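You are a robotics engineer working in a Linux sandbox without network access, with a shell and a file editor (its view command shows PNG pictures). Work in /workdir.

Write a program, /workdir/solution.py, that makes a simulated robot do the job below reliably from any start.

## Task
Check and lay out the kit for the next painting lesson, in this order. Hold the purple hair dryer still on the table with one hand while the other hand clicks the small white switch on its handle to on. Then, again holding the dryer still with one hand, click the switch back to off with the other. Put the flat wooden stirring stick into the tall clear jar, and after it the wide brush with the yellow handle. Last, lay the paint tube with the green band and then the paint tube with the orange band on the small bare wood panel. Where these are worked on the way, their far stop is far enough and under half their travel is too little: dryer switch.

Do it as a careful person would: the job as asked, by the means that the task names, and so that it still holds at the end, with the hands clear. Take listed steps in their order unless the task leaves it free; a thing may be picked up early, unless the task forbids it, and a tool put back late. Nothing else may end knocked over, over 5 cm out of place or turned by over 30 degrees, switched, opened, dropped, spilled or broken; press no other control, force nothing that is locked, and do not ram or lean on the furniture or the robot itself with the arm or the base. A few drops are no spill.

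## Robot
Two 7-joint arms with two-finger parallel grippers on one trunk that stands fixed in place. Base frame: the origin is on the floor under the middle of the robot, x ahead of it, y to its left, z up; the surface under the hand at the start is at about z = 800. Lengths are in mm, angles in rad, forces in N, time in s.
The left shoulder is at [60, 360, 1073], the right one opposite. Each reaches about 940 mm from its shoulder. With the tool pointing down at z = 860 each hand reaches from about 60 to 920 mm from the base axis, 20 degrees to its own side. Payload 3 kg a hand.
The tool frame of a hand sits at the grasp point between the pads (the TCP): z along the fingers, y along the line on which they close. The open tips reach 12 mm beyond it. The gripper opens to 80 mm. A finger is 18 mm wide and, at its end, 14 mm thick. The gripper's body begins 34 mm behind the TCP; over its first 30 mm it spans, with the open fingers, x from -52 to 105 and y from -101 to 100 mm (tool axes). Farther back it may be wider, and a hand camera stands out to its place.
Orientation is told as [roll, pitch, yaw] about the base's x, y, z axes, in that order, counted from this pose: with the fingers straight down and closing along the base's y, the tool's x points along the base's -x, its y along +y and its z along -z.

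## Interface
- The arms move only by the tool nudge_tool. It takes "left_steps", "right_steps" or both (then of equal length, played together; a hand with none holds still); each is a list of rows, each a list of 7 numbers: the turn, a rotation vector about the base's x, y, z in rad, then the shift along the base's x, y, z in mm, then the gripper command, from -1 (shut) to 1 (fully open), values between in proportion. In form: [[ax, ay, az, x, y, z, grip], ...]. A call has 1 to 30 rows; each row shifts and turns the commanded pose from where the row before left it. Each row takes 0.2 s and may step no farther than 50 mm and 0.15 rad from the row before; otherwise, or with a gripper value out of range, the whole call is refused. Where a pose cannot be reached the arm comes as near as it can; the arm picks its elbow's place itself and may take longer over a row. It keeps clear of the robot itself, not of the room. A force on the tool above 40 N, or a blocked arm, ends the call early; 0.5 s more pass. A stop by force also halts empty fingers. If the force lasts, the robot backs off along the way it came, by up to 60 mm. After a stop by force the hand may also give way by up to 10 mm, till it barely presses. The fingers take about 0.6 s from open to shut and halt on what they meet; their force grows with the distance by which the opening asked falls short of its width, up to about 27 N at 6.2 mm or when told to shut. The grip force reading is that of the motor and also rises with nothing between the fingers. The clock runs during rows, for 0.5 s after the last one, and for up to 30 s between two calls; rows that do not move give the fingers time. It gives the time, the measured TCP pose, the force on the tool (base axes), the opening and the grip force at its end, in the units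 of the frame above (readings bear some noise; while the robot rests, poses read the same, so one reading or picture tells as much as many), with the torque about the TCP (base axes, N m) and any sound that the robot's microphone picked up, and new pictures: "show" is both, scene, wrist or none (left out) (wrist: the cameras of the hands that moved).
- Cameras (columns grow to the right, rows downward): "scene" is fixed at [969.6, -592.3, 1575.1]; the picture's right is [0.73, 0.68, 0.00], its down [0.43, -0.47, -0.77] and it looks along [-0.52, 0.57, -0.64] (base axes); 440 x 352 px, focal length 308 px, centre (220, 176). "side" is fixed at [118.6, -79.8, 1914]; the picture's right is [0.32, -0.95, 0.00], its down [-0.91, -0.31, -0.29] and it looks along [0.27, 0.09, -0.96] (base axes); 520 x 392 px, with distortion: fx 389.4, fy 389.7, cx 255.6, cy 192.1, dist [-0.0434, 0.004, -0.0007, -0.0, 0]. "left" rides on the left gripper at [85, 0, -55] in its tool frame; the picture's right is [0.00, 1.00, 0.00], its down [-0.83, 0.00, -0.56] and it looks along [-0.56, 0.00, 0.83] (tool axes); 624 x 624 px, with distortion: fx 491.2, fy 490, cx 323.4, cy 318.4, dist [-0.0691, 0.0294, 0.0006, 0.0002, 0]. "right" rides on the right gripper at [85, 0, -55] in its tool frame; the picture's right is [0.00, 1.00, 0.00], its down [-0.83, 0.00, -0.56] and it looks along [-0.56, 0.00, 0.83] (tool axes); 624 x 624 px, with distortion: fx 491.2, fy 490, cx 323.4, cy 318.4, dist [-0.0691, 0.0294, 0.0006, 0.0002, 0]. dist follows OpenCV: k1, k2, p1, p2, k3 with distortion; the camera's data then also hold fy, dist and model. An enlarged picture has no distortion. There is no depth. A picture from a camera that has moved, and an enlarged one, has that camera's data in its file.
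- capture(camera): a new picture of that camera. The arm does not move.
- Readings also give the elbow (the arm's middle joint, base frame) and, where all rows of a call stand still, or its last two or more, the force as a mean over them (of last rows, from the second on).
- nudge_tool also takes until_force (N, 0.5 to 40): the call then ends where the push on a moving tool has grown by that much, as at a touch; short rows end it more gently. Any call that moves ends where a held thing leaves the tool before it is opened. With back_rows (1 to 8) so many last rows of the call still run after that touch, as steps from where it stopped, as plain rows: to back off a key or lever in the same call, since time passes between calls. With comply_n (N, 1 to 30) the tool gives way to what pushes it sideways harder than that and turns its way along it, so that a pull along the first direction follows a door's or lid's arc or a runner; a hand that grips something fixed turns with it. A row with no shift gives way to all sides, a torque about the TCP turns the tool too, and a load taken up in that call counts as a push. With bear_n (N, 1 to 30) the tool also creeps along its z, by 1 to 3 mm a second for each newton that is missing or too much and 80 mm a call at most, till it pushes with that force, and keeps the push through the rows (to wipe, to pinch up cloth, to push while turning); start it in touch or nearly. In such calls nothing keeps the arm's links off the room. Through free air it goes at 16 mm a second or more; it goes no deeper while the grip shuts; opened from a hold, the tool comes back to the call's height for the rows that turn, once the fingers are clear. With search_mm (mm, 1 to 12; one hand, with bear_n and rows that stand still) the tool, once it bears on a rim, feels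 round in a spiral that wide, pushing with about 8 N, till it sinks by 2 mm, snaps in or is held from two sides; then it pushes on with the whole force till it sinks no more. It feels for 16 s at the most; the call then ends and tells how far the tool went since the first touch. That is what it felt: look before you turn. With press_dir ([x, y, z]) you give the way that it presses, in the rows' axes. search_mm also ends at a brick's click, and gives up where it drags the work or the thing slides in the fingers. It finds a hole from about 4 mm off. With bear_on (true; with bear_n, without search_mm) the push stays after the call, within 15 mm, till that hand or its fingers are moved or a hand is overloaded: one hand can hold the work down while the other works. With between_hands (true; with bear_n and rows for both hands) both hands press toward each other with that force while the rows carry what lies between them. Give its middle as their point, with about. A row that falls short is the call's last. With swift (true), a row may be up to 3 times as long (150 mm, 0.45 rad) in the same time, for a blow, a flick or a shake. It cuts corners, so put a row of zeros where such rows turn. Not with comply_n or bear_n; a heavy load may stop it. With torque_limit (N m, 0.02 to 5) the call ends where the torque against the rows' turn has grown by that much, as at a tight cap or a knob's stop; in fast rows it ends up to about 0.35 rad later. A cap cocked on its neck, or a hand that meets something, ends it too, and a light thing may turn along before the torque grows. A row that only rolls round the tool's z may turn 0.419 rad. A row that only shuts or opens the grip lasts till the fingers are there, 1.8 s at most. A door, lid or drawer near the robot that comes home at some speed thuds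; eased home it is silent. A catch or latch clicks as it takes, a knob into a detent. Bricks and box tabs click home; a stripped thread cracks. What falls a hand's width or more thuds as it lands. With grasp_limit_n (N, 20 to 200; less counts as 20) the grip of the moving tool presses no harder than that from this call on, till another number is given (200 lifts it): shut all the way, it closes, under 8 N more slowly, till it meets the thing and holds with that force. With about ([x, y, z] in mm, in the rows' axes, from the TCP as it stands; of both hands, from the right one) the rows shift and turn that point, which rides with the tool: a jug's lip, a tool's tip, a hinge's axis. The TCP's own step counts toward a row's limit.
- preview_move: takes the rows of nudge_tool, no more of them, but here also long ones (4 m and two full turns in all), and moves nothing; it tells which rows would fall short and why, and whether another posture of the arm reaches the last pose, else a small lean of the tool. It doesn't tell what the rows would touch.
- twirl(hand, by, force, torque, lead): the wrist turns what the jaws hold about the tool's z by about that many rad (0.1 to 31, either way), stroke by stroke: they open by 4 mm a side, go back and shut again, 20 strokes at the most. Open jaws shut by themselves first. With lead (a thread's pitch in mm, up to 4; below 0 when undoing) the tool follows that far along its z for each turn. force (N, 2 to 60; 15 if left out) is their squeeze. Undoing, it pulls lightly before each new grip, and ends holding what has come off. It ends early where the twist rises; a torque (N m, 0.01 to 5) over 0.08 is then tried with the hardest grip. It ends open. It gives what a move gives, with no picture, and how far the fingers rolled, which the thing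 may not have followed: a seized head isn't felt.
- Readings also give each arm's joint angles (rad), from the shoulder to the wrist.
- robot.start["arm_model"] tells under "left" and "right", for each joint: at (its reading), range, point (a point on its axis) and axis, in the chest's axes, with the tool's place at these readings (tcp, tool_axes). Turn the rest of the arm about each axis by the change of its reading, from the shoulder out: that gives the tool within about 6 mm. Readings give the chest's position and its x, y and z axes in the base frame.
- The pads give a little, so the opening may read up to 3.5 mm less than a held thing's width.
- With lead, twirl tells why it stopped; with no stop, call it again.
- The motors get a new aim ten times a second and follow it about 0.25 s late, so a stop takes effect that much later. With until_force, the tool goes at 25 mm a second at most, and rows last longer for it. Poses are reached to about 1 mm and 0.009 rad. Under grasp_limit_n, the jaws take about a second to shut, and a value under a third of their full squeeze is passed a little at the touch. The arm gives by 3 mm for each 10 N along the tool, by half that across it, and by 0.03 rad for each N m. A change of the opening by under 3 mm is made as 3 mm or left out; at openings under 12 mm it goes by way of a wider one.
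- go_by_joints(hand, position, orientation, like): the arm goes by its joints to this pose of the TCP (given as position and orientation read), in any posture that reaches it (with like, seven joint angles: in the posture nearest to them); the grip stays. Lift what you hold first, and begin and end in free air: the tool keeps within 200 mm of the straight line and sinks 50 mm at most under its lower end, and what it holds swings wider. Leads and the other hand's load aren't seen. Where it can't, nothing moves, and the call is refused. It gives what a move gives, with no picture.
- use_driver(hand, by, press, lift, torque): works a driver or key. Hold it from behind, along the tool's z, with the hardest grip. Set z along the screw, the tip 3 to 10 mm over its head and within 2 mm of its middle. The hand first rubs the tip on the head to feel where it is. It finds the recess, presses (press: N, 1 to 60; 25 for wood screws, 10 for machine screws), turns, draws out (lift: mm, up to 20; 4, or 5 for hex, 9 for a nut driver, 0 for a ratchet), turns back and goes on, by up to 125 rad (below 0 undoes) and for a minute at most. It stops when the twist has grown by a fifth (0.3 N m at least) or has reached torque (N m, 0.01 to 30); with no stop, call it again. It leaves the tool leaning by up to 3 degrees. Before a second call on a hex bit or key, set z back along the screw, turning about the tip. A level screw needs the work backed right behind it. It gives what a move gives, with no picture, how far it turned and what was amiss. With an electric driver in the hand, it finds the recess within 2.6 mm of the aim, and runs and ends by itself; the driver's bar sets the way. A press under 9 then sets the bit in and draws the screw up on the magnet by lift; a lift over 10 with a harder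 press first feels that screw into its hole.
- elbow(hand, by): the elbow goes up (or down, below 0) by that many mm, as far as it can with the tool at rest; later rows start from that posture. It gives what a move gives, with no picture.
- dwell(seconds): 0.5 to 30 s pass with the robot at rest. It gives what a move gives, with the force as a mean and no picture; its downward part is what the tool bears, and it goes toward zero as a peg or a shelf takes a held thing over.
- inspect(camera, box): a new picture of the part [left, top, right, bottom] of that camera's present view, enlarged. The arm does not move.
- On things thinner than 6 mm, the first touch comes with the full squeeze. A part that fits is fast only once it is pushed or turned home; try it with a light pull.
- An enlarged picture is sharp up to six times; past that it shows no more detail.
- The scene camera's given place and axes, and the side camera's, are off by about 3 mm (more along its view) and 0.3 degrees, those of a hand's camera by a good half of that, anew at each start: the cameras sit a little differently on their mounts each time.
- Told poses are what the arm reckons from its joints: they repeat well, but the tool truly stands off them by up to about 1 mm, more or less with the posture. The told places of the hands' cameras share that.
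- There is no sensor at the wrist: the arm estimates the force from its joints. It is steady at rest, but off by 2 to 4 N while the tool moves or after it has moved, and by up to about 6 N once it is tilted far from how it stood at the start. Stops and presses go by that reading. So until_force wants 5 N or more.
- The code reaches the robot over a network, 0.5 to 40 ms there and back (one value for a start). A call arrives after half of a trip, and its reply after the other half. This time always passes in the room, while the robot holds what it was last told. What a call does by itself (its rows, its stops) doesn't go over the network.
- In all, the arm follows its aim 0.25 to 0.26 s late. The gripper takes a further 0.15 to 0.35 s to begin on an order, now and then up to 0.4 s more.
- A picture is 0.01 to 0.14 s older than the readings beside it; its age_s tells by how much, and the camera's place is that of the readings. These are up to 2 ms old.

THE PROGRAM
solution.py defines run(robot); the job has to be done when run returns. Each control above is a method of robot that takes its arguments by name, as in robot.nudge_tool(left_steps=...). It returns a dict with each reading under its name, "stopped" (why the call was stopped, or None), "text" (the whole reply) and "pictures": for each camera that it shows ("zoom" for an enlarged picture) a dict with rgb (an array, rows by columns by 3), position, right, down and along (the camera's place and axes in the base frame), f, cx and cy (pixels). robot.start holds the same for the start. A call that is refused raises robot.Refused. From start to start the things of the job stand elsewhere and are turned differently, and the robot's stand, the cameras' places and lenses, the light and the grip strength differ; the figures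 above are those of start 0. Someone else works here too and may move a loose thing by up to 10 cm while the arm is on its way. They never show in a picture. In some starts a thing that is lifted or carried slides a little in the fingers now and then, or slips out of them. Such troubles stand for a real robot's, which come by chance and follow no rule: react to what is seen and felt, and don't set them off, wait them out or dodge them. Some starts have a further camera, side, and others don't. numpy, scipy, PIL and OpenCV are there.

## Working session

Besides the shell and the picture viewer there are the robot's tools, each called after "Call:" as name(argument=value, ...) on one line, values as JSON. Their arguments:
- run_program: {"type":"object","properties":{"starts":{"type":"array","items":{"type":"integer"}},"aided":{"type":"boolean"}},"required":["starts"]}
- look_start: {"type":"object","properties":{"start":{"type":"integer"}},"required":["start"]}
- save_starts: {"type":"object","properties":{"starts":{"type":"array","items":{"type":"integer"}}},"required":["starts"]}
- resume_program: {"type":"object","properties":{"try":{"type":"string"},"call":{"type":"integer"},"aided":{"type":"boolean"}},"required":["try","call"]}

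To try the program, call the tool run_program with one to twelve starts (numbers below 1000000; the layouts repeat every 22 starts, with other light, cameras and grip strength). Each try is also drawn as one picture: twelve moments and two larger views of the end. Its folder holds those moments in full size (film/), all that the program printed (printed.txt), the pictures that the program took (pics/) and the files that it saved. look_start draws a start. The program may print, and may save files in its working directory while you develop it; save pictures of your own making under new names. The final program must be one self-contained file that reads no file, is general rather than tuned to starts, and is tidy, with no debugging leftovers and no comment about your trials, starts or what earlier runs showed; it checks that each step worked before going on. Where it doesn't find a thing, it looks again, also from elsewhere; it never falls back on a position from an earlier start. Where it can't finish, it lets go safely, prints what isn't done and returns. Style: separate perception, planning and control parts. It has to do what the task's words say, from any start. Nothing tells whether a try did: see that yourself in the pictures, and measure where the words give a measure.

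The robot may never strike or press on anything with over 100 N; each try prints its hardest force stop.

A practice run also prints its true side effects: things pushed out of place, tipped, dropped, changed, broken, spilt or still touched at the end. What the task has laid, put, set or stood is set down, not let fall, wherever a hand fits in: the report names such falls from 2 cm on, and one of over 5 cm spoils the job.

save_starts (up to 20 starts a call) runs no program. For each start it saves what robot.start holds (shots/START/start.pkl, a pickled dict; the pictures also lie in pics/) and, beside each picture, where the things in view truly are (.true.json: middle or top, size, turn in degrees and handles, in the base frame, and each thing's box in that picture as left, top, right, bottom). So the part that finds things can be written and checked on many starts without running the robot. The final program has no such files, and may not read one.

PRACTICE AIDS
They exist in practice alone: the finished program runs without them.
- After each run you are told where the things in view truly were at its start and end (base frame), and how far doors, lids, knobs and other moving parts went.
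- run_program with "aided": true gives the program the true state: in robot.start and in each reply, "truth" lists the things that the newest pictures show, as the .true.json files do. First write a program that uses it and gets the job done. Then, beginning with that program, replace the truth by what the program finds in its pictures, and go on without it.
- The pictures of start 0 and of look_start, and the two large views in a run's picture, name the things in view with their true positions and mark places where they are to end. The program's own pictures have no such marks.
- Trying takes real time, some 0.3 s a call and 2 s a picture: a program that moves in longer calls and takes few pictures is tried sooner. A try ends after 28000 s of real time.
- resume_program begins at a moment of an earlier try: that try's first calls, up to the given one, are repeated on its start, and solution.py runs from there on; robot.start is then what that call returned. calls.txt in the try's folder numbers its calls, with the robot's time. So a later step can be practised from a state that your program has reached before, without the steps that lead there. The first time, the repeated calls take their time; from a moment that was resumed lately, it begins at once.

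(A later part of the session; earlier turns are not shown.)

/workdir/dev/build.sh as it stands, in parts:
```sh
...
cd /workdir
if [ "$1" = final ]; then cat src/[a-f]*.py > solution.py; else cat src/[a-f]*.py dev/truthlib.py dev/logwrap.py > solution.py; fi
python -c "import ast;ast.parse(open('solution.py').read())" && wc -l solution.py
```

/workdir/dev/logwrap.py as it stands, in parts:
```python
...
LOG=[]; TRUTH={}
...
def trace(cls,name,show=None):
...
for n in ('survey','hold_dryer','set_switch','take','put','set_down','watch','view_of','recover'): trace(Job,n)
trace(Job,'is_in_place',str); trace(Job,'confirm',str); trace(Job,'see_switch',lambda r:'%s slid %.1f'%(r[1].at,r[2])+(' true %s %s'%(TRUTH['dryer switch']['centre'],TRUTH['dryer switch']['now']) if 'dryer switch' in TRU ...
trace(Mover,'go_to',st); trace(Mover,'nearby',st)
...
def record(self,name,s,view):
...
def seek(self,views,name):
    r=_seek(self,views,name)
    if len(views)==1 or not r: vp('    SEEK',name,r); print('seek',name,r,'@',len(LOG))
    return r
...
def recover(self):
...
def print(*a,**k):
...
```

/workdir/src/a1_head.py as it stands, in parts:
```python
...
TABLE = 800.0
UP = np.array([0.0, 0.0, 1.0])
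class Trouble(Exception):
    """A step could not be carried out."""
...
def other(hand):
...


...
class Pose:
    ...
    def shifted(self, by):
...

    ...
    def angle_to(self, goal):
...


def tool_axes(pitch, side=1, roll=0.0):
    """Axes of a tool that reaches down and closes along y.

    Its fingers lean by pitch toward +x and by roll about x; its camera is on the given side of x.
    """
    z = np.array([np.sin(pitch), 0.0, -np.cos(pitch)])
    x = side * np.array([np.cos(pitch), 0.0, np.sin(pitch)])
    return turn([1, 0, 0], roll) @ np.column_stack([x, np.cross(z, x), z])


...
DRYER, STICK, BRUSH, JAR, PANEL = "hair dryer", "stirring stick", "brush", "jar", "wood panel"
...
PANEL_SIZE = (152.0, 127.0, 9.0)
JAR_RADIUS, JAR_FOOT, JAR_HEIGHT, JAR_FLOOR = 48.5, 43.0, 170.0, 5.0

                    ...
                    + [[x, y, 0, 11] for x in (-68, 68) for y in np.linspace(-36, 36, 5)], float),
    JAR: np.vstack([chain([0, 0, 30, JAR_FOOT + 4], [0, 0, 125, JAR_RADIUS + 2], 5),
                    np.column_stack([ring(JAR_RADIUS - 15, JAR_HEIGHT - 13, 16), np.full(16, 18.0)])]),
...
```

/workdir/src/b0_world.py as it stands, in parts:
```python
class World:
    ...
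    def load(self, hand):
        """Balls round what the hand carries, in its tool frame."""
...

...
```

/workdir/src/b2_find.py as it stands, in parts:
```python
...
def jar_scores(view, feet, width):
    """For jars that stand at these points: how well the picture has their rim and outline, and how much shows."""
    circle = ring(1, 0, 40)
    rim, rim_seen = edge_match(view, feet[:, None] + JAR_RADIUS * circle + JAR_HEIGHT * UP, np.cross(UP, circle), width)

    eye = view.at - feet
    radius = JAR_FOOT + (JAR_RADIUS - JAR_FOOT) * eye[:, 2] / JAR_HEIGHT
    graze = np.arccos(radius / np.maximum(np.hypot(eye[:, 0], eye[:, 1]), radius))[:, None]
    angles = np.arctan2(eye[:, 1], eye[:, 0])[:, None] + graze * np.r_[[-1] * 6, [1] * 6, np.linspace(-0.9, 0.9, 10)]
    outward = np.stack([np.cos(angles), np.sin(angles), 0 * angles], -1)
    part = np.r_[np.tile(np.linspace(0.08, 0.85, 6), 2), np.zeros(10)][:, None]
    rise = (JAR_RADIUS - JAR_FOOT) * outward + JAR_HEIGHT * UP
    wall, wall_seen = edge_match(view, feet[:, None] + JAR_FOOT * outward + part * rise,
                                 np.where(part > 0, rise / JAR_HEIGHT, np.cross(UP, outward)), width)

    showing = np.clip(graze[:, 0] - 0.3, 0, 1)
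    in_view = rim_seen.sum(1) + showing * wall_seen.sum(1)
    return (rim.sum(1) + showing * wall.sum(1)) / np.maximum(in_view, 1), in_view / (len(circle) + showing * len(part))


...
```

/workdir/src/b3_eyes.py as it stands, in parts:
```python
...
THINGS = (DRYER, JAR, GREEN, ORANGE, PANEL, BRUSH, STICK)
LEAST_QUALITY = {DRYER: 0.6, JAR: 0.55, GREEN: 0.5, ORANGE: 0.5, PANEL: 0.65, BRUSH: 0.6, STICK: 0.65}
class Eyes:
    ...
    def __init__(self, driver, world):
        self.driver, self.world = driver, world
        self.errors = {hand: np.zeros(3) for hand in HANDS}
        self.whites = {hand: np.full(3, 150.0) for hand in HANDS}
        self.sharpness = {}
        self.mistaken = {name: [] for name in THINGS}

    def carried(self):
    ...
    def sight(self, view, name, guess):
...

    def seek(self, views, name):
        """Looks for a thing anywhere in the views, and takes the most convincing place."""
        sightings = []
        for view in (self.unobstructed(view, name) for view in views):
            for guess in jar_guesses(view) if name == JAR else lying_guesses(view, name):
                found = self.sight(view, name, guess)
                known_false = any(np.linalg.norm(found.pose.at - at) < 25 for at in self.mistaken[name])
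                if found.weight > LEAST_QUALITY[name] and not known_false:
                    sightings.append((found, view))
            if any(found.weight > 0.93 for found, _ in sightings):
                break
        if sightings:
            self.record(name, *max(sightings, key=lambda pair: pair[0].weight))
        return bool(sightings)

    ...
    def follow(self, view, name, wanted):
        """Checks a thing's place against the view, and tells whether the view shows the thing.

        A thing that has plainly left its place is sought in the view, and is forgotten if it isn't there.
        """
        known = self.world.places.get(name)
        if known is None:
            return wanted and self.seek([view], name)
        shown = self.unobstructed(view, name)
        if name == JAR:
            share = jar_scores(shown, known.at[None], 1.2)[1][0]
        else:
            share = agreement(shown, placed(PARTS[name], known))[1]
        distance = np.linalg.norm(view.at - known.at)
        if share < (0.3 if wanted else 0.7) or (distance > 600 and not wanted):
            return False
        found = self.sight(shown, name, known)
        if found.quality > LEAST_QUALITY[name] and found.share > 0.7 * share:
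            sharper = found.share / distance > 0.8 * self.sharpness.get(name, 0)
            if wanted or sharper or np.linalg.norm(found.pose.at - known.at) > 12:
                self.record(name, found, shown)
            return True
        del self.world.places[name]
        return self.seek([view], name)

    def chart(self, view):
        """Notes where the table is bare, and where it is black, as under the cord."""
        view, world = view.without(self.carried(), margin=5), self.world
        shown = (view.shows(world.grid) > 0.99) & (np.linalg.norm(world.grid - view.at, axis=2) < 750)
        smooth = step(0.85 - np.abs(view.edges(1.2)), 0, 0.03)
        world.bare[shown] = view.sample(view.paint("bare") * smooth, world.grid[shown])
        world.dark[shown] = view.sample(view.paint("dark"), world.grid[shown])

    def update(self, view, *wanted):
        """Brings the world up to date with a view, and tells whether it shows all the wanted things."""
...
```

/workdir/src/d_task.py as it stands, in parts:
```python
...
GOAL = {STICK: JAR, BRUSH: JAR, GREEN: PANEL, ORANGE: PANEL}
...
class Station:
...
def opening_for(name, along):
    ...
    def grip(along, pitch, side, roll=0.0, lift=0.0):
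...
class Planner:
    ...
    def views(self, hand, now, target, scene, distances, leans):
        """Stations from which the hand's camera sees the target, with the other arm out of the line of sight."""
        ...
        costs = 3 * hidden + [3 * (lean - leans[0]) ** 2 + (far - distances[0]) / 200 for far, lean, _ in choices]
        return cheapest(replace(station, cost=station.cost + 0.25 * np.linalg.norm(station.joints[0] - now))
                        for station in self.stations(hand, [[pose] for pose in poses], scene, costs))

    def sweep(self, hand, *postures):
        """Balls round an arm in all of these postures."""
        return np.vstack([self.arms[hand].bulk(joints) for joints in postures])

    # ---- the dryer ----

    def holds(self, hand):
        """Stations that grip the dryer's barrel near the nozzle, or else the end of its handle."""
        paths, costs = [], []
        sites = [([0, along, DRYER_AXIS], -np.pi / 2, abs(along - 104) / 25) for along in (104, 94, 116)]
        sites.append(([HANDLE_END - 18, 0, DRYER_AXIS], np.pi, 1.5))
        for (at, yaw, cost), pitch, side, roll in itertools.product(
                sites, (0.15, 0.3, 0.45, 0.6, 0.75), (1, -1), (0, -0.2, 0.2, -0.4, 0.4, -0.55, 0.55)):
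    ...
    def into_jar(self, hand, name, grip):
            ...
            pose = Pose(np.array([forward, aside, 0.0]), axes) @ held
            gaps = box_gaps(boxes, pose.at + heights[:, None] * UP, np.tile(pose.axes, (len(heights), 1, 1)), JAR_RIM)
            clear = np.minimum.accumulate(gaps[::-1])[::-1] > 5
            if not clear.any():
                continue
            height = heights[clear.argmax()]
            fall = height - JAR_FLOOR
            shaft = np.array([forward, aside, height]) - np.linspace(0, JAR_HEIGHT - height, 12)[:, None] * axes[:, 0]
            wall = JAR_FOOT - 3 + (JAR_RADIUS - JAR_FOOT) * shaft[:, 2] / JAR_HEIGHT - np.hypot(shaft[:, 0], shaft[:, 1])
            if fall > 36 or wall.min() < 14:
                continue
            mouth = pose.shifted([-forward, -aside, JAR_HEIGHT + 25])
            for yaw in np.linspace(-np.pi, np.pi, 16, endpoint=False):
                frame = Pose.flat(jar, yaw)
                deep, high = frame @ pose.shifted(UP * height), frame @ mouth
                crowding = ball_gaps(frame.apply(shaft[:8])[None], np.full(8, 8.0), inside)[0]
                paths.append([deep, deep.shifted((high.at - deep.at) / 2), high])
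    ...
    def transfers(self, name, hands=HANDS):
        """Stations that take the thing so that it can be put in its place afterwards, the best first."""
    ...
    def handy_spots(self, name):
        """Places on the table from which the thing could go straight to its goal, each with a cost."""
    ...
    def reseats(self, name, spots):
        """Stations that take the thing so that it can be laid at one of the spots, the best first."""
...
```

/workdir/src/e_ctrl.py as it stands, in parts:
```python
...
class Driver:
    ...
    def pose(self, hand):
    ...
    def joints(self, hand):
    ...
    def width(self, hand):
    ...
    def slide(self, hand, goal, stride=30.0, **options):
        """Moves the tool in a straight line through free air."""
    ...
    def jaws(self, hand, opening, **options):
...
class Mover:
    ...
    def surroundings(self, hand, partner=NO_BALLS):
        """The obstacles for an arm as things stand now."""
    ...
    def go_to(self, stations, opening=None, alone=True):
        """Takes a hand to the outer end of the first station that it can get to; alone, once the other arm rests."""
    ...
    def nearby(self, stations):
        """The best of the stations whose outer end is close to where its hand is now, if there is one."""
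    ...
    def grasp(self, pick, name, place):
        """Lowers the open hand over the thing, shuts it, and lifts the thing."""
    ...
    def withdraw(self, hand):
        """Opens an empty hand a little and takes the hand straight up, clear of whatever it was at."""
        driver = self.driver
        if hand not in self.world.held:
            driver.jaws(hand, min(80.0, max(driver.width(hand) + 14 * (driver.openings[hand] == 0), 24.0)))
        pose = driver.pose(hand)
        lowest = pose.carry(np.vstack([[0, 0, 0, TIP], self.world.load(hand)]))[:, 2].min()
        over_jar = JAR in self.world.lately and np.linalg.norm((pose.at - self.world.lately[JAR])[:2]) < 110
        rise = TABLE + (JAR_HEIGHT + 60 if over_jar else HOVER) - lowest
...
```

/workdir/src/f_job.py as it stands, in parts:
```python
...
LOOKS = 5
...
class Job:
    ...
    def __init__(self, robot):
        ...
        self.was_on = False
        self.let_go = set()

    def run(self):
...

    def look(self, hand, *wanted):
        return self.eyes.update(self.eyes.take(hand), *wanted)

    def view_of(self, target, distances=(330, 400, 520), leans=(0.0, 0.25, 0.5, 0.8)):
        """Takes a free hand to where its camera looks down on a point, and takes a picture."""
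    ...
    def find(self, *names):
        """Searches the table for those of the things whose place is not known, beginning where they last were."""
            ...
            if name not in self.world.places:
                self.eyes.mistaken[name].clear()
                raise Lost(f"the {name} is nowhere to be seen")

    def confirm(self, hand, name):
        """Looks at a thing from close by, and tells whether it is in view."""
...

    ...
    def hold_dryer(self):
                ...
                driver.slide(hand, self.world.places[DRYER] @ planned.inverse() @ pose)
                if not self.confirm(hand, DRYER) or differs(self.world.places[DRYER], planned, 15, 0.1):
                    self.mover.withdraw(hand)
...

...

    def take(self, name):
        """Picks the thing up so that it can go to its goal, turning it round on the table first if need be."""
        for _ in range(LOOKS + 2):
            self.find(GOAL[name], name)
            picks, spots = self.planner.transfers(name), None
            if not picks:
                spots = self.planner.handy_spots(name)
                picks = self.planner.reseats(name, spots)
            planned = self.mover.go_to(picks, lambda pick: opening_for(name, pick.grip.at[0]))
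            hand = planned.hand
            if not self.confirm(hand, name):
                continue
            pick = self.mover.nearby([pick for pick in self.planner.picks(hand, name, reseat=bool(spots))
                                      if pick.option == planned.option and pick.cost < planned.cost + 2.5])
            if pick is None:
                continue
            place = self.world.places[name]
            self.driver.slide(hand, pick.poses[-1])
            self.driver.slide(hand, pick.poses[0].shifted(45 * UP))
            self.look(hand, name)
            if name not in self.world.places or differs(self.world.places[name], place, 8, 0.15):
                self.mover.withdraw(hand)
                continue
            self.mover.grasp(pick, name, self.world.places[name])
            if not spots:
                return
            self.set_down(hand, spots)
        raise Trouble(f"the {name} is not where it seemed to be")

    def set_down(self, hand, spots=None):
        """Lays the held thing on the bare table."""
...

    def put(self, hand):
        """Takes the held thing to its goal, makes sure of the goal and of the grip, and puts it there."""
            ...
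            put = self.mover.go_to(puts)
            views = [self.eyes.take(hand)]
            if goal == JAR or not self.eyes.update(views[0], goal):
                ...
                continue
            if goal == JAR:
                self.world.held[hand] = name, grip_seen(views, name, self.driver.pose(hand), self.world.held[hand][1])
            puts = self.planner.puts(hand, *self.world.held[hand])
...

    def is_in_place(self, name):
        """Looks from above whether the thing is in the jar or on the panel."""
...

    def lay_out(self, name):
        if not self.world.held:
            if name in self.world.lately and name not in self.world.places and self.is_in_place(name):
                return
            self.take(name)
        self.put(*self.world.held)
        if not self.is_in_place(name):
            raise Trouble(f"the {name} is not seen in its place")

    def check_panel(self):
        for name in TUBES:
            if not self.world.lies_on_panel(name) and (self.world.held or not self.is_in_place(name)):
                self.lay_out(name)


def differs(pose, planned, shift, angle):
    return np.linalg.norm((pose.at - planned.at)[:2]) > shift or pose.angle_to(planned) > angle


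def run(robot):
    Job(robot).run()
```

```bash
cd /workdir && python - <<'E'
def sub(f,*pairs):
    s=open(f).read()
    for a,b in pairs:
        assert s.count(a)==1,(f,a,s.count(a)); s=s.replace(a,b)
    open(f,'w').write(s)
def between(f,a,b,new):
    s=open(f).read(); i=s.index(a); j=s.index(b,i) if b else len(s); open(f,'w').write(s[:i]+new+s[j:])
open('dev/edit.py','w').write('''def sub(f,*pairs):
    f='/workdir/'+f; s=open(f).read()
    for a,b in pairs:
        assert s.count(a)==1,(f,a,s.count(a)); s=s.replace(a,b)
    open(f,'w').write(s)
def between(f,a,b,new):
    f='/workdir/'+f; s=open(f).read(); i=s.index(a); j=s.index(b,i) if b else len(s); open(f,'w').write(s[:i]+new+s[j:])
''')
sub('src/a1_head.py',('JAR_RADIUS, JAR_FOOT, JAR_HEIGHT, JAR_FLOOR = 48.5, 43.0, 170.0, 5.0','JAR_RADIUS, JAR_FOOT, JAR_INSIDE, JAR_HEIGHT, JAR_FLOOR = 48.5, 46.0, 43.0, 170.0, 5.0'),('JAR_FOOT + 4]','JAR_FOOT + 2]'))
sub('src/b2_find.py',('np.r_[[-1] * 6, [1] * 6, np.linspace(-0.9, 0.9, 10)]','np.r_[[-1] * 10, [1] * 10, np.linspace(-0.9, 0.9, 20)]'),('np.linspace(0.08, 0.85, 6), 2), np.zeros(10)','np.linspace(0.08, 0.85, 10), 2), np.zeros(20)'))
sub('src/d_task.py',('JAR_FOOT - 3 + (JAR_RADIUS - JAR_FOOT) * shaft[:, 2] / JAR_HEIGHT - np.hypot','JAR_INSIDE - np.hypot'))
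sub('src/b3_eyes.py',('''        self.mistaken = {name: [] for name in THINGS}
''',''),('''                known_false = any(np.linalg.norm(found.pose.at - at) < 25 for at in self.mistaken[name])
                if found.weight > LEAST_QUALITY[name] and not known_false:
''','''                if found.weight > LEAST_QUALITY[name]:
'''))
between('src/b3_eyes.py','        distance = np.linalg.norm(view.at - known.at)\n        if share','    def chart','''        distance = np.linalg.norm(view.at - known.at)
        plain = share > 0.7 and distance < 600 and (name == JAR or view.at[2] - TABLE > 0.7 * distance)
        if not (share > 0.08 if wanted else plain):
            return False
        found = self.sight(shown, name, known)
        fits = found.quality > LEAST_QUALITY[name] and found.share > 0.7 * share
        moved = differs(found.pose, known, 12, 0.15)
        if share < 0.3:
            return fits and not moved
        if not fits:
            del self.world.places[name]
            return self.seek([view], name)
        if wanted or moved or found.share / distance > 0.8 * self.sharpness.get(name, 0):
            self.record(name, found, shown)
        return True

''')
sub('src/f_job.py',('''def differs(pose, planned, shift, angle):
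    return np.linalg.norm((pose.at - planned.at)[:2]) > shift or pose.angle_to(planned) > angle


''',''),('''        self.let_go = set()
''','''        self.let_go = set()     # things that the fingers have let go of in their places
        self.unmoved = {}       # places that a close look failed to bear out, though the thing was still there
'''),('''    def look(self, hand, *wanted):
        return self.eyes.update(self.eyes.take(hand), *wanted)

''',''),('''                self.eyes.mistaken[name].clear()
''',''),('if not self.confirm(hand, DRYER) or differs(self.world.places[DRYER], planned, 15, 0.1):','if not self.confirm(self.eyes.take(hand), DRYER) or differs(self.world.places[DRYER], planned, 15, 0.1):'))
sub('src/a1_head.py',('''def tool_axes(''','''def differs(pose, planned, shift, angle):
    return np.linalg.norm((pose.at - planned.at)[:2]) > shift or pose.angle_to(planned) > angle


def tool_axes('''))
between('src/f_job.py','    def confirm(self','    # ---- the dryer','''    def confirm(self, view, name):
        """Tells whether to go on toward a thing after this look at it. If not, it has been sought from above."""
        expected = self.world.places[name]
        if self.eyes.update(view, name):
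            return True
        if name in self.unmoved and not differs(expected, self.unmoved[name], 12, np.pi):
            self.world.places[name] = expected
            return True
        self.world.places.pop(name, None)
        self.recover()
        self.find(name)
        if not differs(self.world.places[name], expected, 12, np.pi):
            self.unmoved[name] = self.world.places[name]
        return False

    def watch(self, put):
        """The free hand's view of the jar, which the load hides from the hand that carries it."""
        hand, target = other(put.hand), self.world.places[JAR].at + 110 * UP
        scene = self.mover.surroundings(hand, self.planner.sweep(put.hand, *put.joints, self.planner.rests[put.hand]))
        stations = self.planner.views(hand, self.driver.joints(hand), target, scene, (420, 520, 660), (0.6, 0.4, 0.8, 1.05))
        with contextlib.suppress(OutOfReach):
            self.mover.go_to(stations, lambda _: 80.0, alone=False)
        return self.eyes.take(hand)

''')
between('src/f_job.py','    def take(self','    def set_down','''    def take(self, name):
        """Picks the thing up so that it can go to its goal, turning it round on the table first if need be."""
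        for count in range(LOOKS + 2):
            self.find(GOAL[name], name)
            picks, spots = self.planner.transfers(name), None
            if not picks:
                spots = self.planner.handy_spots(name)
                picks = self.planner.reseats(name, spots)
            planned = self.mover.go_to(picks, lambda pick: opening_for(name, pick.grip.at[0]))
            hand = planned.hand
            if not self.confirm(self.eyes.take(hand), name):
                continue
            pick = self.mover.nearby([pick for pick in self.planner.picks(hand, name, reseat=bool(spots))
                                      if pick.option == planned.option and pick.cost < planned.cost + 2.5])
            if pick is None:
                continue
            place = self.world.places[name]
            self.driver.slide(hand, pick.poses[-1])
            self.driver.slide(hand, pick.poses[0].shifted(45 * UP))
            if not self.confirm(self.eyes.take(hand), name) or differs(self.world.places[name], place, 8 + count, 0.15):
                self.mover.withdraw(hand)
                continue
            self.mover.grasp(pick, name, self.world.places[name])
            self.unmoved.pop(name, None)
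            if not spots:
                return
            self.set_down(hand, spots)
        raise Trouble(f"the {name} is not where it seemed to be")

''')
between('src/f_job.py','            views = [self.eyes.take(hand)]','            if goal == JAR:\n                self.world.held','''            views = [self.eyes.take(hand)] + ([self.watch(put)] if goal == JAR else [])
            if not self.confirm(views[-1], goal):
                continue
''')
between('src/f_job.py','    def lay_out','    def check_panel','''    def lay_out(self, name):
        if not self.world.held:
            if name in self.world.lately and name not in self.world.places and self.is_in_place(name):
                return
            try:
                self.take(name)
            except Lost as lost:
                if name not in self.let_go or GOAL[name] not in self.world.places:
                    raise
                print(f"Unsure: {lost}, but it was let go in its place.")
                return
        self.put(*self.world.held)
        if not self.is_in_place(name):
            raise Trouble(f"the {name} is not seen in its place")

''')
sub('src/e_ctrl.py',('''        if hand not in self.world.held:
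            driver.jaws(hand, min(80.0, max(driver.width(hand) + 14 * (driver.openings[hand] == 0), 24.0)))
''','''        if hand not in self.world.held and driver.openings[hand] == 0:
            driver.jaws(hand, float(np.clip(driver.width(hand) + 14, 24, 80)))
'''))
sub('dev/logwrap.py',("trace(Job,'confirm',str)","trace(Job,'confirm',str); trace(Job,'find')"),("print('seek',name,r,'@',len(LOG))","SEEKS.append(1); len(SEEKS)<7 and print('seek',name,r,'@',len(LOG))"),("LOG=[];","LOG=[]; SEEKS=[];"))
E
dev/build.sh; python dev/t_survey.py tmp/m1.png 004_start1 004_start5 004_start8 010_start2 010_start7 2>&1 | tail -12
```

```text
2051 solution.py
start1 {} t17
start5 {} t19
start8 {} t19
start2 {} t18
start7 {} t18
```

Call:
run_program(starts=[5,7,1032,2033,3026,4019], aided=true)

```text
start 5: the program ran to its end; ended at 265 s after 159 calls; force stops 0; side effects: none; picture: runs/011_start5/film.png
truly, at the start (base frame, mm): hair dryer middle [540.0, -194.0, 835.0], turned 90.0 degrees; dryer switch middle [549.0, -232.0, 855.0], slid to 0.0 (shut 0.0, open 13.0); stirring stick middle [478.0, -48.0, 801.0], turned -170.0 degrees; clear water jar middle [352.0, 53.0, 885.0], turned 100.0 degrees; yellow gesso brush middle [296.0, 236.0, 805.0], turned -8.0 degrees; green paint tube middle [369.0, -117.0, 809.0], turned -2.0 degrees; bare wood panel middle [650.0, -50.0, 804.0], turned 90.0 degrees; orange paint tube middle [862.0, -279.0, 810.0], turned 55.0 degrees
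truly, at the end (base frame, mm): hair dryer middle [539.0, -194.0, 835.0], turned 90.0 degrees; dryer switch middle [549.0, -232.0, 855.0], slid to 0.0 (shut 0.0, open 13.0); stirring stick middle [334.0, 35.0, 877.0], turned 41.0 degrees; clear water jar middle [352.0, 53.0, 885.0], turned 100.0 degrees; yellow gesso brush middle [337.0, 45.0, 901.0], turned -156.0 degrees; green paint tube middle [653.0, -79.0, 818.0], turned 1.0 degrees; bare wood panel middle [650.0, -50.0, 804.0], turned 90.0 degrees; orange paint tube middle [651.0, -19.0, 819.0], turned 180.0 degrees
truly, parts that move: dryer switch slides from 0 (shut) to 13 (open) mm: 0 at the start, 0 to 13 on the way, 0 at the end
seek wood panel True @ 145
Done.

start 7: the program ran to its end; ended at 257 s after 151 calls; force stops 0; side effects: none; picture: runs/011_start7/film.png
truly, at the start (base frame, mm): hair dryer middle [590.0, -144.0, 835.0], turned 90.0 degrees; dryer switch middle [599.0, -182.0, 855.0], slid to 0.0 (shut 0.0, open 13.0); stirring stick middle [381.0, 3.0, 801.0], turned 140.0 degrees; clear water jar middle [425.0, 207.0, 885.0], turned 156.0 degrees; yellow gesso brush middle [311.0, 230.0, 805.0], turned 79.0 degrees; green paint tube middle [396.0, -161.0, 809.0], turned 175.0 degrees; bare wood panel middle [700.0, 0.0, 804.0], turned 90.0 degrees; orange paint tube middle [780.0, -313.0, 810.0], turned -56.0 degrees; hair dryer cord middle [465.0, -366.0, 807.0]
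truly, at the end (base frame, mm): hair dryer middle [590.0, -144.0, 835.0], turned 90.0 degrees; dryer switch middle [599.0, -182.0, 855.0], slid to 0.0 (shut 0.0, open 13.0); stirring stick middle [398.0, 205.0, 878.0], turned -167.0 degrees; clear water jar middle [425.0, 207.0, 885.0], turned 156.0 degrees; yellow gesso brush middle [412.0, 215.0, 898.0], turned -22.0 degrees; green paint tube middle [701.0, -30.0, 818.0], turned 180.0 degrees; bare wood panel middle [700.0, 0.0, 804.0], turned 90.0 degrees; orange paint tube middle [701.0, 32.0, 819.0], turned -1.0 degrees
truly, parts that move: dryer switch slides from 0 (shut) to 13 (open) mm: 0 at the start, 0 to 13 on the way, 0 at the end
Done.

start 1032: the program ran to its end; ended at 254 s after 150 calls; force stops 0; side effects: none; picture: runs/011_start1032/film.png
truly, at the start (base frame, mm): hair dryer middle [438.0, -196.0, 834.0], turned -90.0 degrees; dryer switch middle [428.0, -158.0, 854.0], slid to -0.0 (shut 0.0, open 13.0); stirring stick middle [423.0, -6.0, 801.0], turned -164.0 degrees; clear water jar middle [269.0, 275.0, 885.0], turned -108.0 degrees; yellow gesso brush middle [253.0, 73.0, 805.0], turned 94.0 degrees; green paint tube middle [256.0, -168.0, 809.0], turned -78.0 degrees; bare wood panel middle [650.0, -50.0, 804.0], turned 90.0 degrees; orange paint tube middle [699.0, -254.0, 810.0], turned -112.0 degrees
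truly, at the end (base frame, mm): hair dryer middle [435.0, -195.0, 833.0], turned -90.0 degrees; dryer switch middle [425.0, -157.0, 851.0], slid to -0.0 (shut 0.0, open 13.0); stirring stick middle [281.0, 301.0, 878.0], turned -122.0 degrees; clear water jar middle [269.0, 275.0, 885.0], turned -108.0 degrees; yellow gesso brush middle [254.0, 283.0, 899.0], turned -23.0 degrees; green paint tube middle [651.0, -79.0, 818.0], turned 1.0 degrees; bare wood panel middle [650.0, -50.0, 804.0], turned 90.0 degrees; orange paint tube middle [654.0, -19.0, 819.0], turned -180.0 degrees
truly, parts that move: dryer switch slides from 0 (shut) to 13 (open) mm: -0 at the start, -0 to 13 on the way, -0 at the end
Done.

start 2033: the program ran to its end; ended at 252 s after 149 calls; force stops 0; side effects: none; picture: runs/011_start2033/film.png
truly, at the start (base frame, mm): hair dryer middle [540.0, -194.0, 835.0], turned 90.0 degrees; dryer switch middle [549.0, -232.0, 855.0], slid to 0.0 (shut 0.0, open 13.0); stirring stick middle [468.0, -82.0, 801.0], turned -141.0 degrees; clear water jar middle [307.0, 288.0, 885.0], turned -125.0 degrees; yellow gesso brush middle [308.0, -12.0, 805.0], turned 92.0 degrees; green paint tube middle [262.0, -223.0, 809.0], turned -65.0 degrees; bare wood panel middle [734.0, -44.0, 804.0], turned 89.0 degrees; orange paint tube middle [876.0, -297.0, 810.0], turned 100.0 degrees
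truly, at the end (base frame, mm): hair dryer middle [540.0, -195.0, 835.0], turned 90.0 degrees; dryer switch middle [549.0, -233.0, 855.0], slid to 0.0 (shut 0.0, open 13.0); stirring stick middle [318.0, 313.0, 878.0], turned -112.0 degrees; clear water jar middle [307.0, 288.0, 885.0], turned -125.0 degrees; yellow gesso brush middle [294.0, 296.0, 898.0], turned -25.0 degrees; green paint tube middle [738.0, -13.0, 818.0], turned 179.0 degrees; bare wood panel middle [734.0, -44.0, 804.0], turned 89.0 degrees; orange paint tube middle [733.0, -75.0, 819.0], turned -1.0 degrees
truly, parts that move: dryer switch slides from 0 (shut) to 13 (open) mm: 0 at the start, 0 to 13 on the way, 0 at the end
grip x-70 z14 p0.30 r0.00 s+1 -> x-73 z14 p0.35 r0.00 s+1 @ 88
Done.

start 3026: the program ran to its end; ended at 250 s after 147 calls; force stops 0; side effects: none; picture: runs/011_start3026/film.png
truly, at the start (base frame, mm): hair dryer middle [640.0, -194.0, 835.0], turned 90.0 degrees; dryer switch middle [650.0, -232.0, 855.0], slid to 0.0 (shut 0.0, open 13.0); stirring stick middle [484.0, -78.0, 801.0], turned 138.0 degrees; clear water jar middle [569.0, 191.0, 885.0], turned 93.0 degrees; yellow gesso brush middle [378.0, -36.0, 805.0], turned -77.0 degrees; green paint tube middle [457.0, -265.0, 810.0], turned 1.0 degrees; bare wood panel middle [750.0, -50.0, 804.0], turned 90.0 degrees; orange paint tube middle [817.0, -277.0, 810.0], turned -167.0 degrees; hair dryer plug middle [370.0, -648.0, 930.0], turned 180.0 degrees; hair dryer cord middle [494.0, -414.0, 807.0]
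truly, at the end (base frame, mm): hair dryer middle [640.0, -193.0, 835.0], turned 91.0 degrees; dryer switch middle [650.0, -231.0, 855.0], slid to 0.0 (shut 0.0, open 13.0); stirring stick middle [589.0, 210.0, 878.0], turned 60.0 degrees; clear water jar middle [569.0, 191.0, 885.0], turned 93.0 degrees; yellow gesso brush middle [559.0, 201.0, 898.0], turned -47.0 degrees; green paint tube middle [756.0, -19.0, 818.0], turned 179.0 degrees; bare wood panel middle [750.0, -50.0, 804.0], turned 90.0 degrees; orange paint tube middle [738.0, -80.0, 819.0], turned 0.0 degrees
truly, parts that move: dryer switch slides from 0 (shut) to 13 (open) mm: 0 at the start, 0 to 13 on the way, 0 at the end
Done.

start 4019: the program ran to its end; ended at 244 s after 146 calls; force stops 0; side effects: none; picture: runs/011_start4019/film.png
truly, at the start (base frame, mm): hair dryer middle [640.0, -144.0, 835.0], turned 90.0 degrees; dryer switch middle [649.0, -182.0, 855.0], slid to 0.0 (shut 0.0, open 13.0); stirring stick middle [424.0, 9.0, 801.0], turned 162.0 degrees; clear water jar middle [519.0, 232.0, 885.0], turned -32.0 degrees; yellow gesso brush middle [400.0, 155.0, 805.0], turned -97.0 degrees; green paint tube middle [466.0, -87.0, 809.0], turned 32.0 degrees; bare wood panel middle [750.0, 0.0, 804.0], turned 90.0 degrees; orange paint tube middle [840.0, -163.0, 810.0], turned 121.0 degrees
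truly, at the end (base frame, mm): hair dryer middle [640.0, -144.0, 835.0], turned 90.0 degrees; dryer switch middle [649.0, -182.0, 855.0], slid to 0.0 (shut 0.0, open 13.0); stirring stick middle [494.0, 223.0, 878.0], turned 42.0 degrees; clear water jar middle [519.0, 232.0, 885.0], turned -32.0 degrees; yellow gesso brush middle [500.0, 233.0, 900.0], turned 180.0 degrees; green paint tube middle [753.0, -31.0, 818.0], turned -1.0 degrees; bare wood panel middle [750.0, 0.0, 804.0], turned 90.0 degrees; orange paint tube middle [750.0, 31.0, 819.0], turned -180.0 degrees
truly, parts that move: dryer switch slides from 0 (shut) to 13 (open) mm: 0 at the start, 0 to 13 on the way, 0 at the end
Done.
```

```bash
cd /workdir && cat > tmp/t1.py <<'E'
import pickle,sys,numpy as np
for run in sys.argv[1:]:
    log=pickle.load(open(f'runs/{run}/log.pkl','rb')); last={}
    print(run)
    for i,(c,a,r,w) in enumerate(log):
        for t in r.get('truth') or []:
            if t['name'] in('hair dryer','dryer switch'):
                k=(tuple(t['centre']),t.get('yaw'),t.get('now'))
                if last.get(t['name'])!=k: print('  ',i+1,t['name'],k); last[t['name']]=k
E
python tmp/t1.py 011_start1032; sed -n '10,75p' runs/011_start1032/verbose.txt | cut -c1-140; grep -n -A22 'take green' runs/011_start1032/verbose.txt | cut -c1-150
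```

```text
011_start1032
   1 hair dryer ((438.0, -196.0, 834.0), -90.0, None)
   2 dryer switch ((428.0, -158.0, 854.0), None, -0.0)
   11 hair dryer ((438.0, -196.0, 835.0), -89.0, None)
   20 dryer switch ((428.0, -158.0, 854.0), None, 0.1)
   21 hair dryer ((439.0, -196.0, 835.0), -90.0, None)
   21 dryer switch ((442.0, -158.0, 854.0), None, 13.0)
   22 hair dryer ((438.0, -196.0, 835.0), -89.0, None)
   22 dryer switch ((441.0, -158.0, 854.0), None, 13.0)
   31 hair dryer ((436.0, -196.0, 835.0), -89.0, None)
   31 dryer switch ((426.0, -159.0, 854.0), None, -0.0)
   32 hair dryer ((437.0, -197.0, 835.0), -89.0, None)
   32 dryer switch ((427.0, -159.0, 854.0), None, 0.0)
   37 hair dryer ((437.0, -196.0, 835.0), -89.0, None)
   116 hair dryer ((435.0, -195.0, 833.0), -90.0, None)
    saw stirring stick [424.1  -4.8 800. ] 16 q1.00 sh1.00 err [-1.4 -0.9] -179.8 
> hold_dryer
> find hair dryer
> go_to
  [3] 22.8 go_by left p=[299.8, 370.3, 1453.4] F=[0.6, 1.1, -1.2] w=80.1 
  [4] 23.7 nudge right p=[400.2, -180.7, 1250.2] F=[0.8, -1.6, 0.0] w=72.0 
  [5] 25.5 go_by right p=[507.1, -304.0, 957.0] F=[0.1, -0.2, -0.3] w=72.0 
< go_to right cost 1.8 [ 499.5 -273.2  835. ]  0.0s
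  [6] 26.2 nudge right p=[506.3, -303.9, 957.0] F=[0.0, -0.5, -0.5] w=72.0 
  [7] capture right
> confirm hair dryer
    saw hair dryer [ 497.9 -158.7  800. ] -179 q0.93 sh1.00 err [-0.4  0.7] 0.6 
< confirm True 0.2s
  [8] 27.6 nudge right p=[506.1, -305.0, 868.1] F=[0.4, -1.2, 0.9] w=72.0 
  [9] capture right
> confirm hair dryer
    saw hair dryer [ 497.5 -158.2  800. ] -179 q0.92 sh0.47 err [0.  0.2] 0.9 
< confirm True 0.2s
  [10] 30.3 nudge right p=[499.0, -274.5, 834.4] F=[1.0, -0.3, 0.7] w=72.0 
  [11] 32.1 nudge right p=[499.1, -274.6, 834.5] F=[0.9, -0.2, 0.8] w=51.8 
> go_to ('alone', False)
  [12] 33.3 nudge left p=[300.1, 369.9, 1452.9] F=[-0.2, 0.0, -1.6] w=26.3 
  [13] 36.2 go_by left p=[522.0, 132.7, 1262.8] F=[-1.0, 1.1, 0.8] w=26.3 
  [14] 38.3 go_by left p=[428.5, -159.3, 965.3] F=[-0.7, 0.2, -0.2] w=26.3 
< go_to left cost 0.2 [ 444.5 -159.1  865.3] x-0 z7 p0.00 r0.00 s-1 0.0s
> set_switch right ('on', True)
> see_switch left
  [15] capture left
    saw hair dryer [ 497.5 -158.3  800. ] -180 q0.93 sh0.58 err [-0.6  1.4] -0.6 
< see_switch [ 428.7 -158.5  858.6] slid 0.9 true [428.0, -158.0, 854.0] 0.0 0.5s
  [16] 40.5 nudge left p=[428.4, -158.3, 889.6] F=[-1.3, -0.1, 1.2] w=26.3 
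> see_switch left
  [17] capture left
    saw hair dryer [ 497.3 -158.5  800. ] -180 q0.92 sh0.45 err [-0.4  1.5] -0.9 
< see_switch [ 427.8 -158.5  856.5] slid 1.0 true [428.0, -158.0, 854.0] -0.0 0.6s
> flick left
  [18] 42.0 nudge left p=[427.4, -158.8, 874.9] F=[-2.8, -1.1, 0.5] w=26.3 
  [19] 43.7 nudge left p=[428.1, -158.4, 863.6] F=[-3.2, -0.9, 0.7] w=26.3 
  [20] 44.8 nudge left p=[428.1, -158.3, 863.7] F=[-3.3, -0.3, 0.8] w=11.2 
  [21] 47.9 nudge left p=[442.6, -157.6, 863.9] F=[-6.5, -1.2, -0.6] w=11.2 
  [22] 49.0 nudge left p=[444.2, -158.2, 863.6] F=[-2.0, -0.7, -1.1] w=26.0 
  [23] 50.9 nudge left p=[443.9, -157.8, 938.3] F=[-2.5, 2.3, -1.3] w=26.0 
> see_switch left
  [24] capture left
    saw hair dryer [ 497.4 -158.6  800. ] -180 q0.95 sh0.60 err [-0.5  1.7] -0.8 
< see_switch [ 441.7 -158.5  858.6] slid 13.7 true [441.0, -158.0, 854.0] 13.0 0.5s
> set_switch right ('on', False)
> see_switch left
  [25] capture left
    saw hair dryer [ 497.3 -158.6  800. ] -180 q0.95 sh0.60 err [-0.5  1.7] -0.7 
< see_switch [ 441.7 -158.5  858.6] slid 13.8 true [441.0, -158.0, 854.0] 13.0 0.5s
  [26] 53.1 nudge left p=[441.9, -159.1, 889.4] F=[-1.9, -0.5, -0.3] w=26.0 
> see_switch left
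  [27] capture left
    saw hair dryer [ 497.  -158.4  800. ] 180 q0.91 sh0.49 err [-0.2  1.4] -1.1 
< see_switch [ 441.1 -158.3  857.4] slid 13.9 true [441.0, -158.0, 854.0] 13.0 0.6s
> flick left
  [28] 54.6 nudge left p=[441.0, -158.3, 875.7] F=[-2.4, -0.3, 0.1] w=26.0 
  [29] 56.3 nudge left p=[441.3, -158.0, 864.0] F=[-2.1, 0.2, 0.6] w=26.0 
  [30] 57.2 nudge left p=[441.3, -158.0, 864.0] F=[-2.3, 0.2, 0.5] w=11.2 
  [31] 60.3 nudge left p=[426.4, -158.4, 864.0] F=[3.8, -0.8, -1.2] w=11.2 
  [32] 61.4 nudge left p=[425.1, -158.9, 864.4] F=[1.0, -0.1, -0.8] w=26.0 
  [33] 62.5 nudge left p=[425.4, -157.8, 939.4] F=[-0.2, 1.2, -0.3] w=26.0 
> see_switch left
  [34] capture left
    saw hair dryer [ 496.4 -158.5  800. ] -179 q0.94 sh0.54 err [-0.6  0.6] -0.3 
216:> take green paint tube
217-> find wood panel green paint tube
218-> go_to
219-  [102] 176.8 go_by right p=[465.2, -66.6, 1346.8] F=[0.6, -0.7, -0.9] w=80.1 
220-  [103] 179.3 go_by right p=[300.9, -369.3, 1452.6] F=[0.1, -1.0, 0.0] w=80.1 
221-  [104] 180.2 nudge left p=[299.4, 370.2, 1452.1] F=[-2.2, 1.9, 0.3] w=51.8 
222-  [105] 183.0 go_by left p=[472.2, 87.8, 1252.7] F=[-1.6, 1.5, -0.6] w=51.8 
223-  [106] 185.8 go_by left p=[262.9, -198.1, 949.2] F=[-1.8, 0.0, 1.9] w=51.8 
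224-< go_to left cost 1.2 [ 263.2 -197.6  819.7] x32 z20 p-0.25 r0.00 s+1 0.0s
225-  [107] capture left
226-> confirm green paint tube
227-    saw green paint tube [ 254.6 -169.6  800. ] -80 q0.89 sh1.00 err [ 0.5 -0.5] -0.9 CROSSED 10
228-< confirm True 0.3s
229-> nearby
230-< nearby None 0.0s
231-> find wood panel green paint tube
232-> go_to
233-  [108] 191.9 go_by left p=[260.0, -201.0, 950.0] F=[-1.7, 0.1, -0.2] w=51.8 
234-< go_to left cost 1.4 [ 260.2 -201.1  820.3] x32 z20 p0.00 r0.10 s-1 0.0s
235-  [109] capture left
236-> confirm green paint tube
237-    saw green paint tube [ 255.8 -168.8  800. ] -80 q0.83 sh0.91 err [-0.1  0.8] -1.4 CROSSED 10
238-< confirm True 0.2s
```

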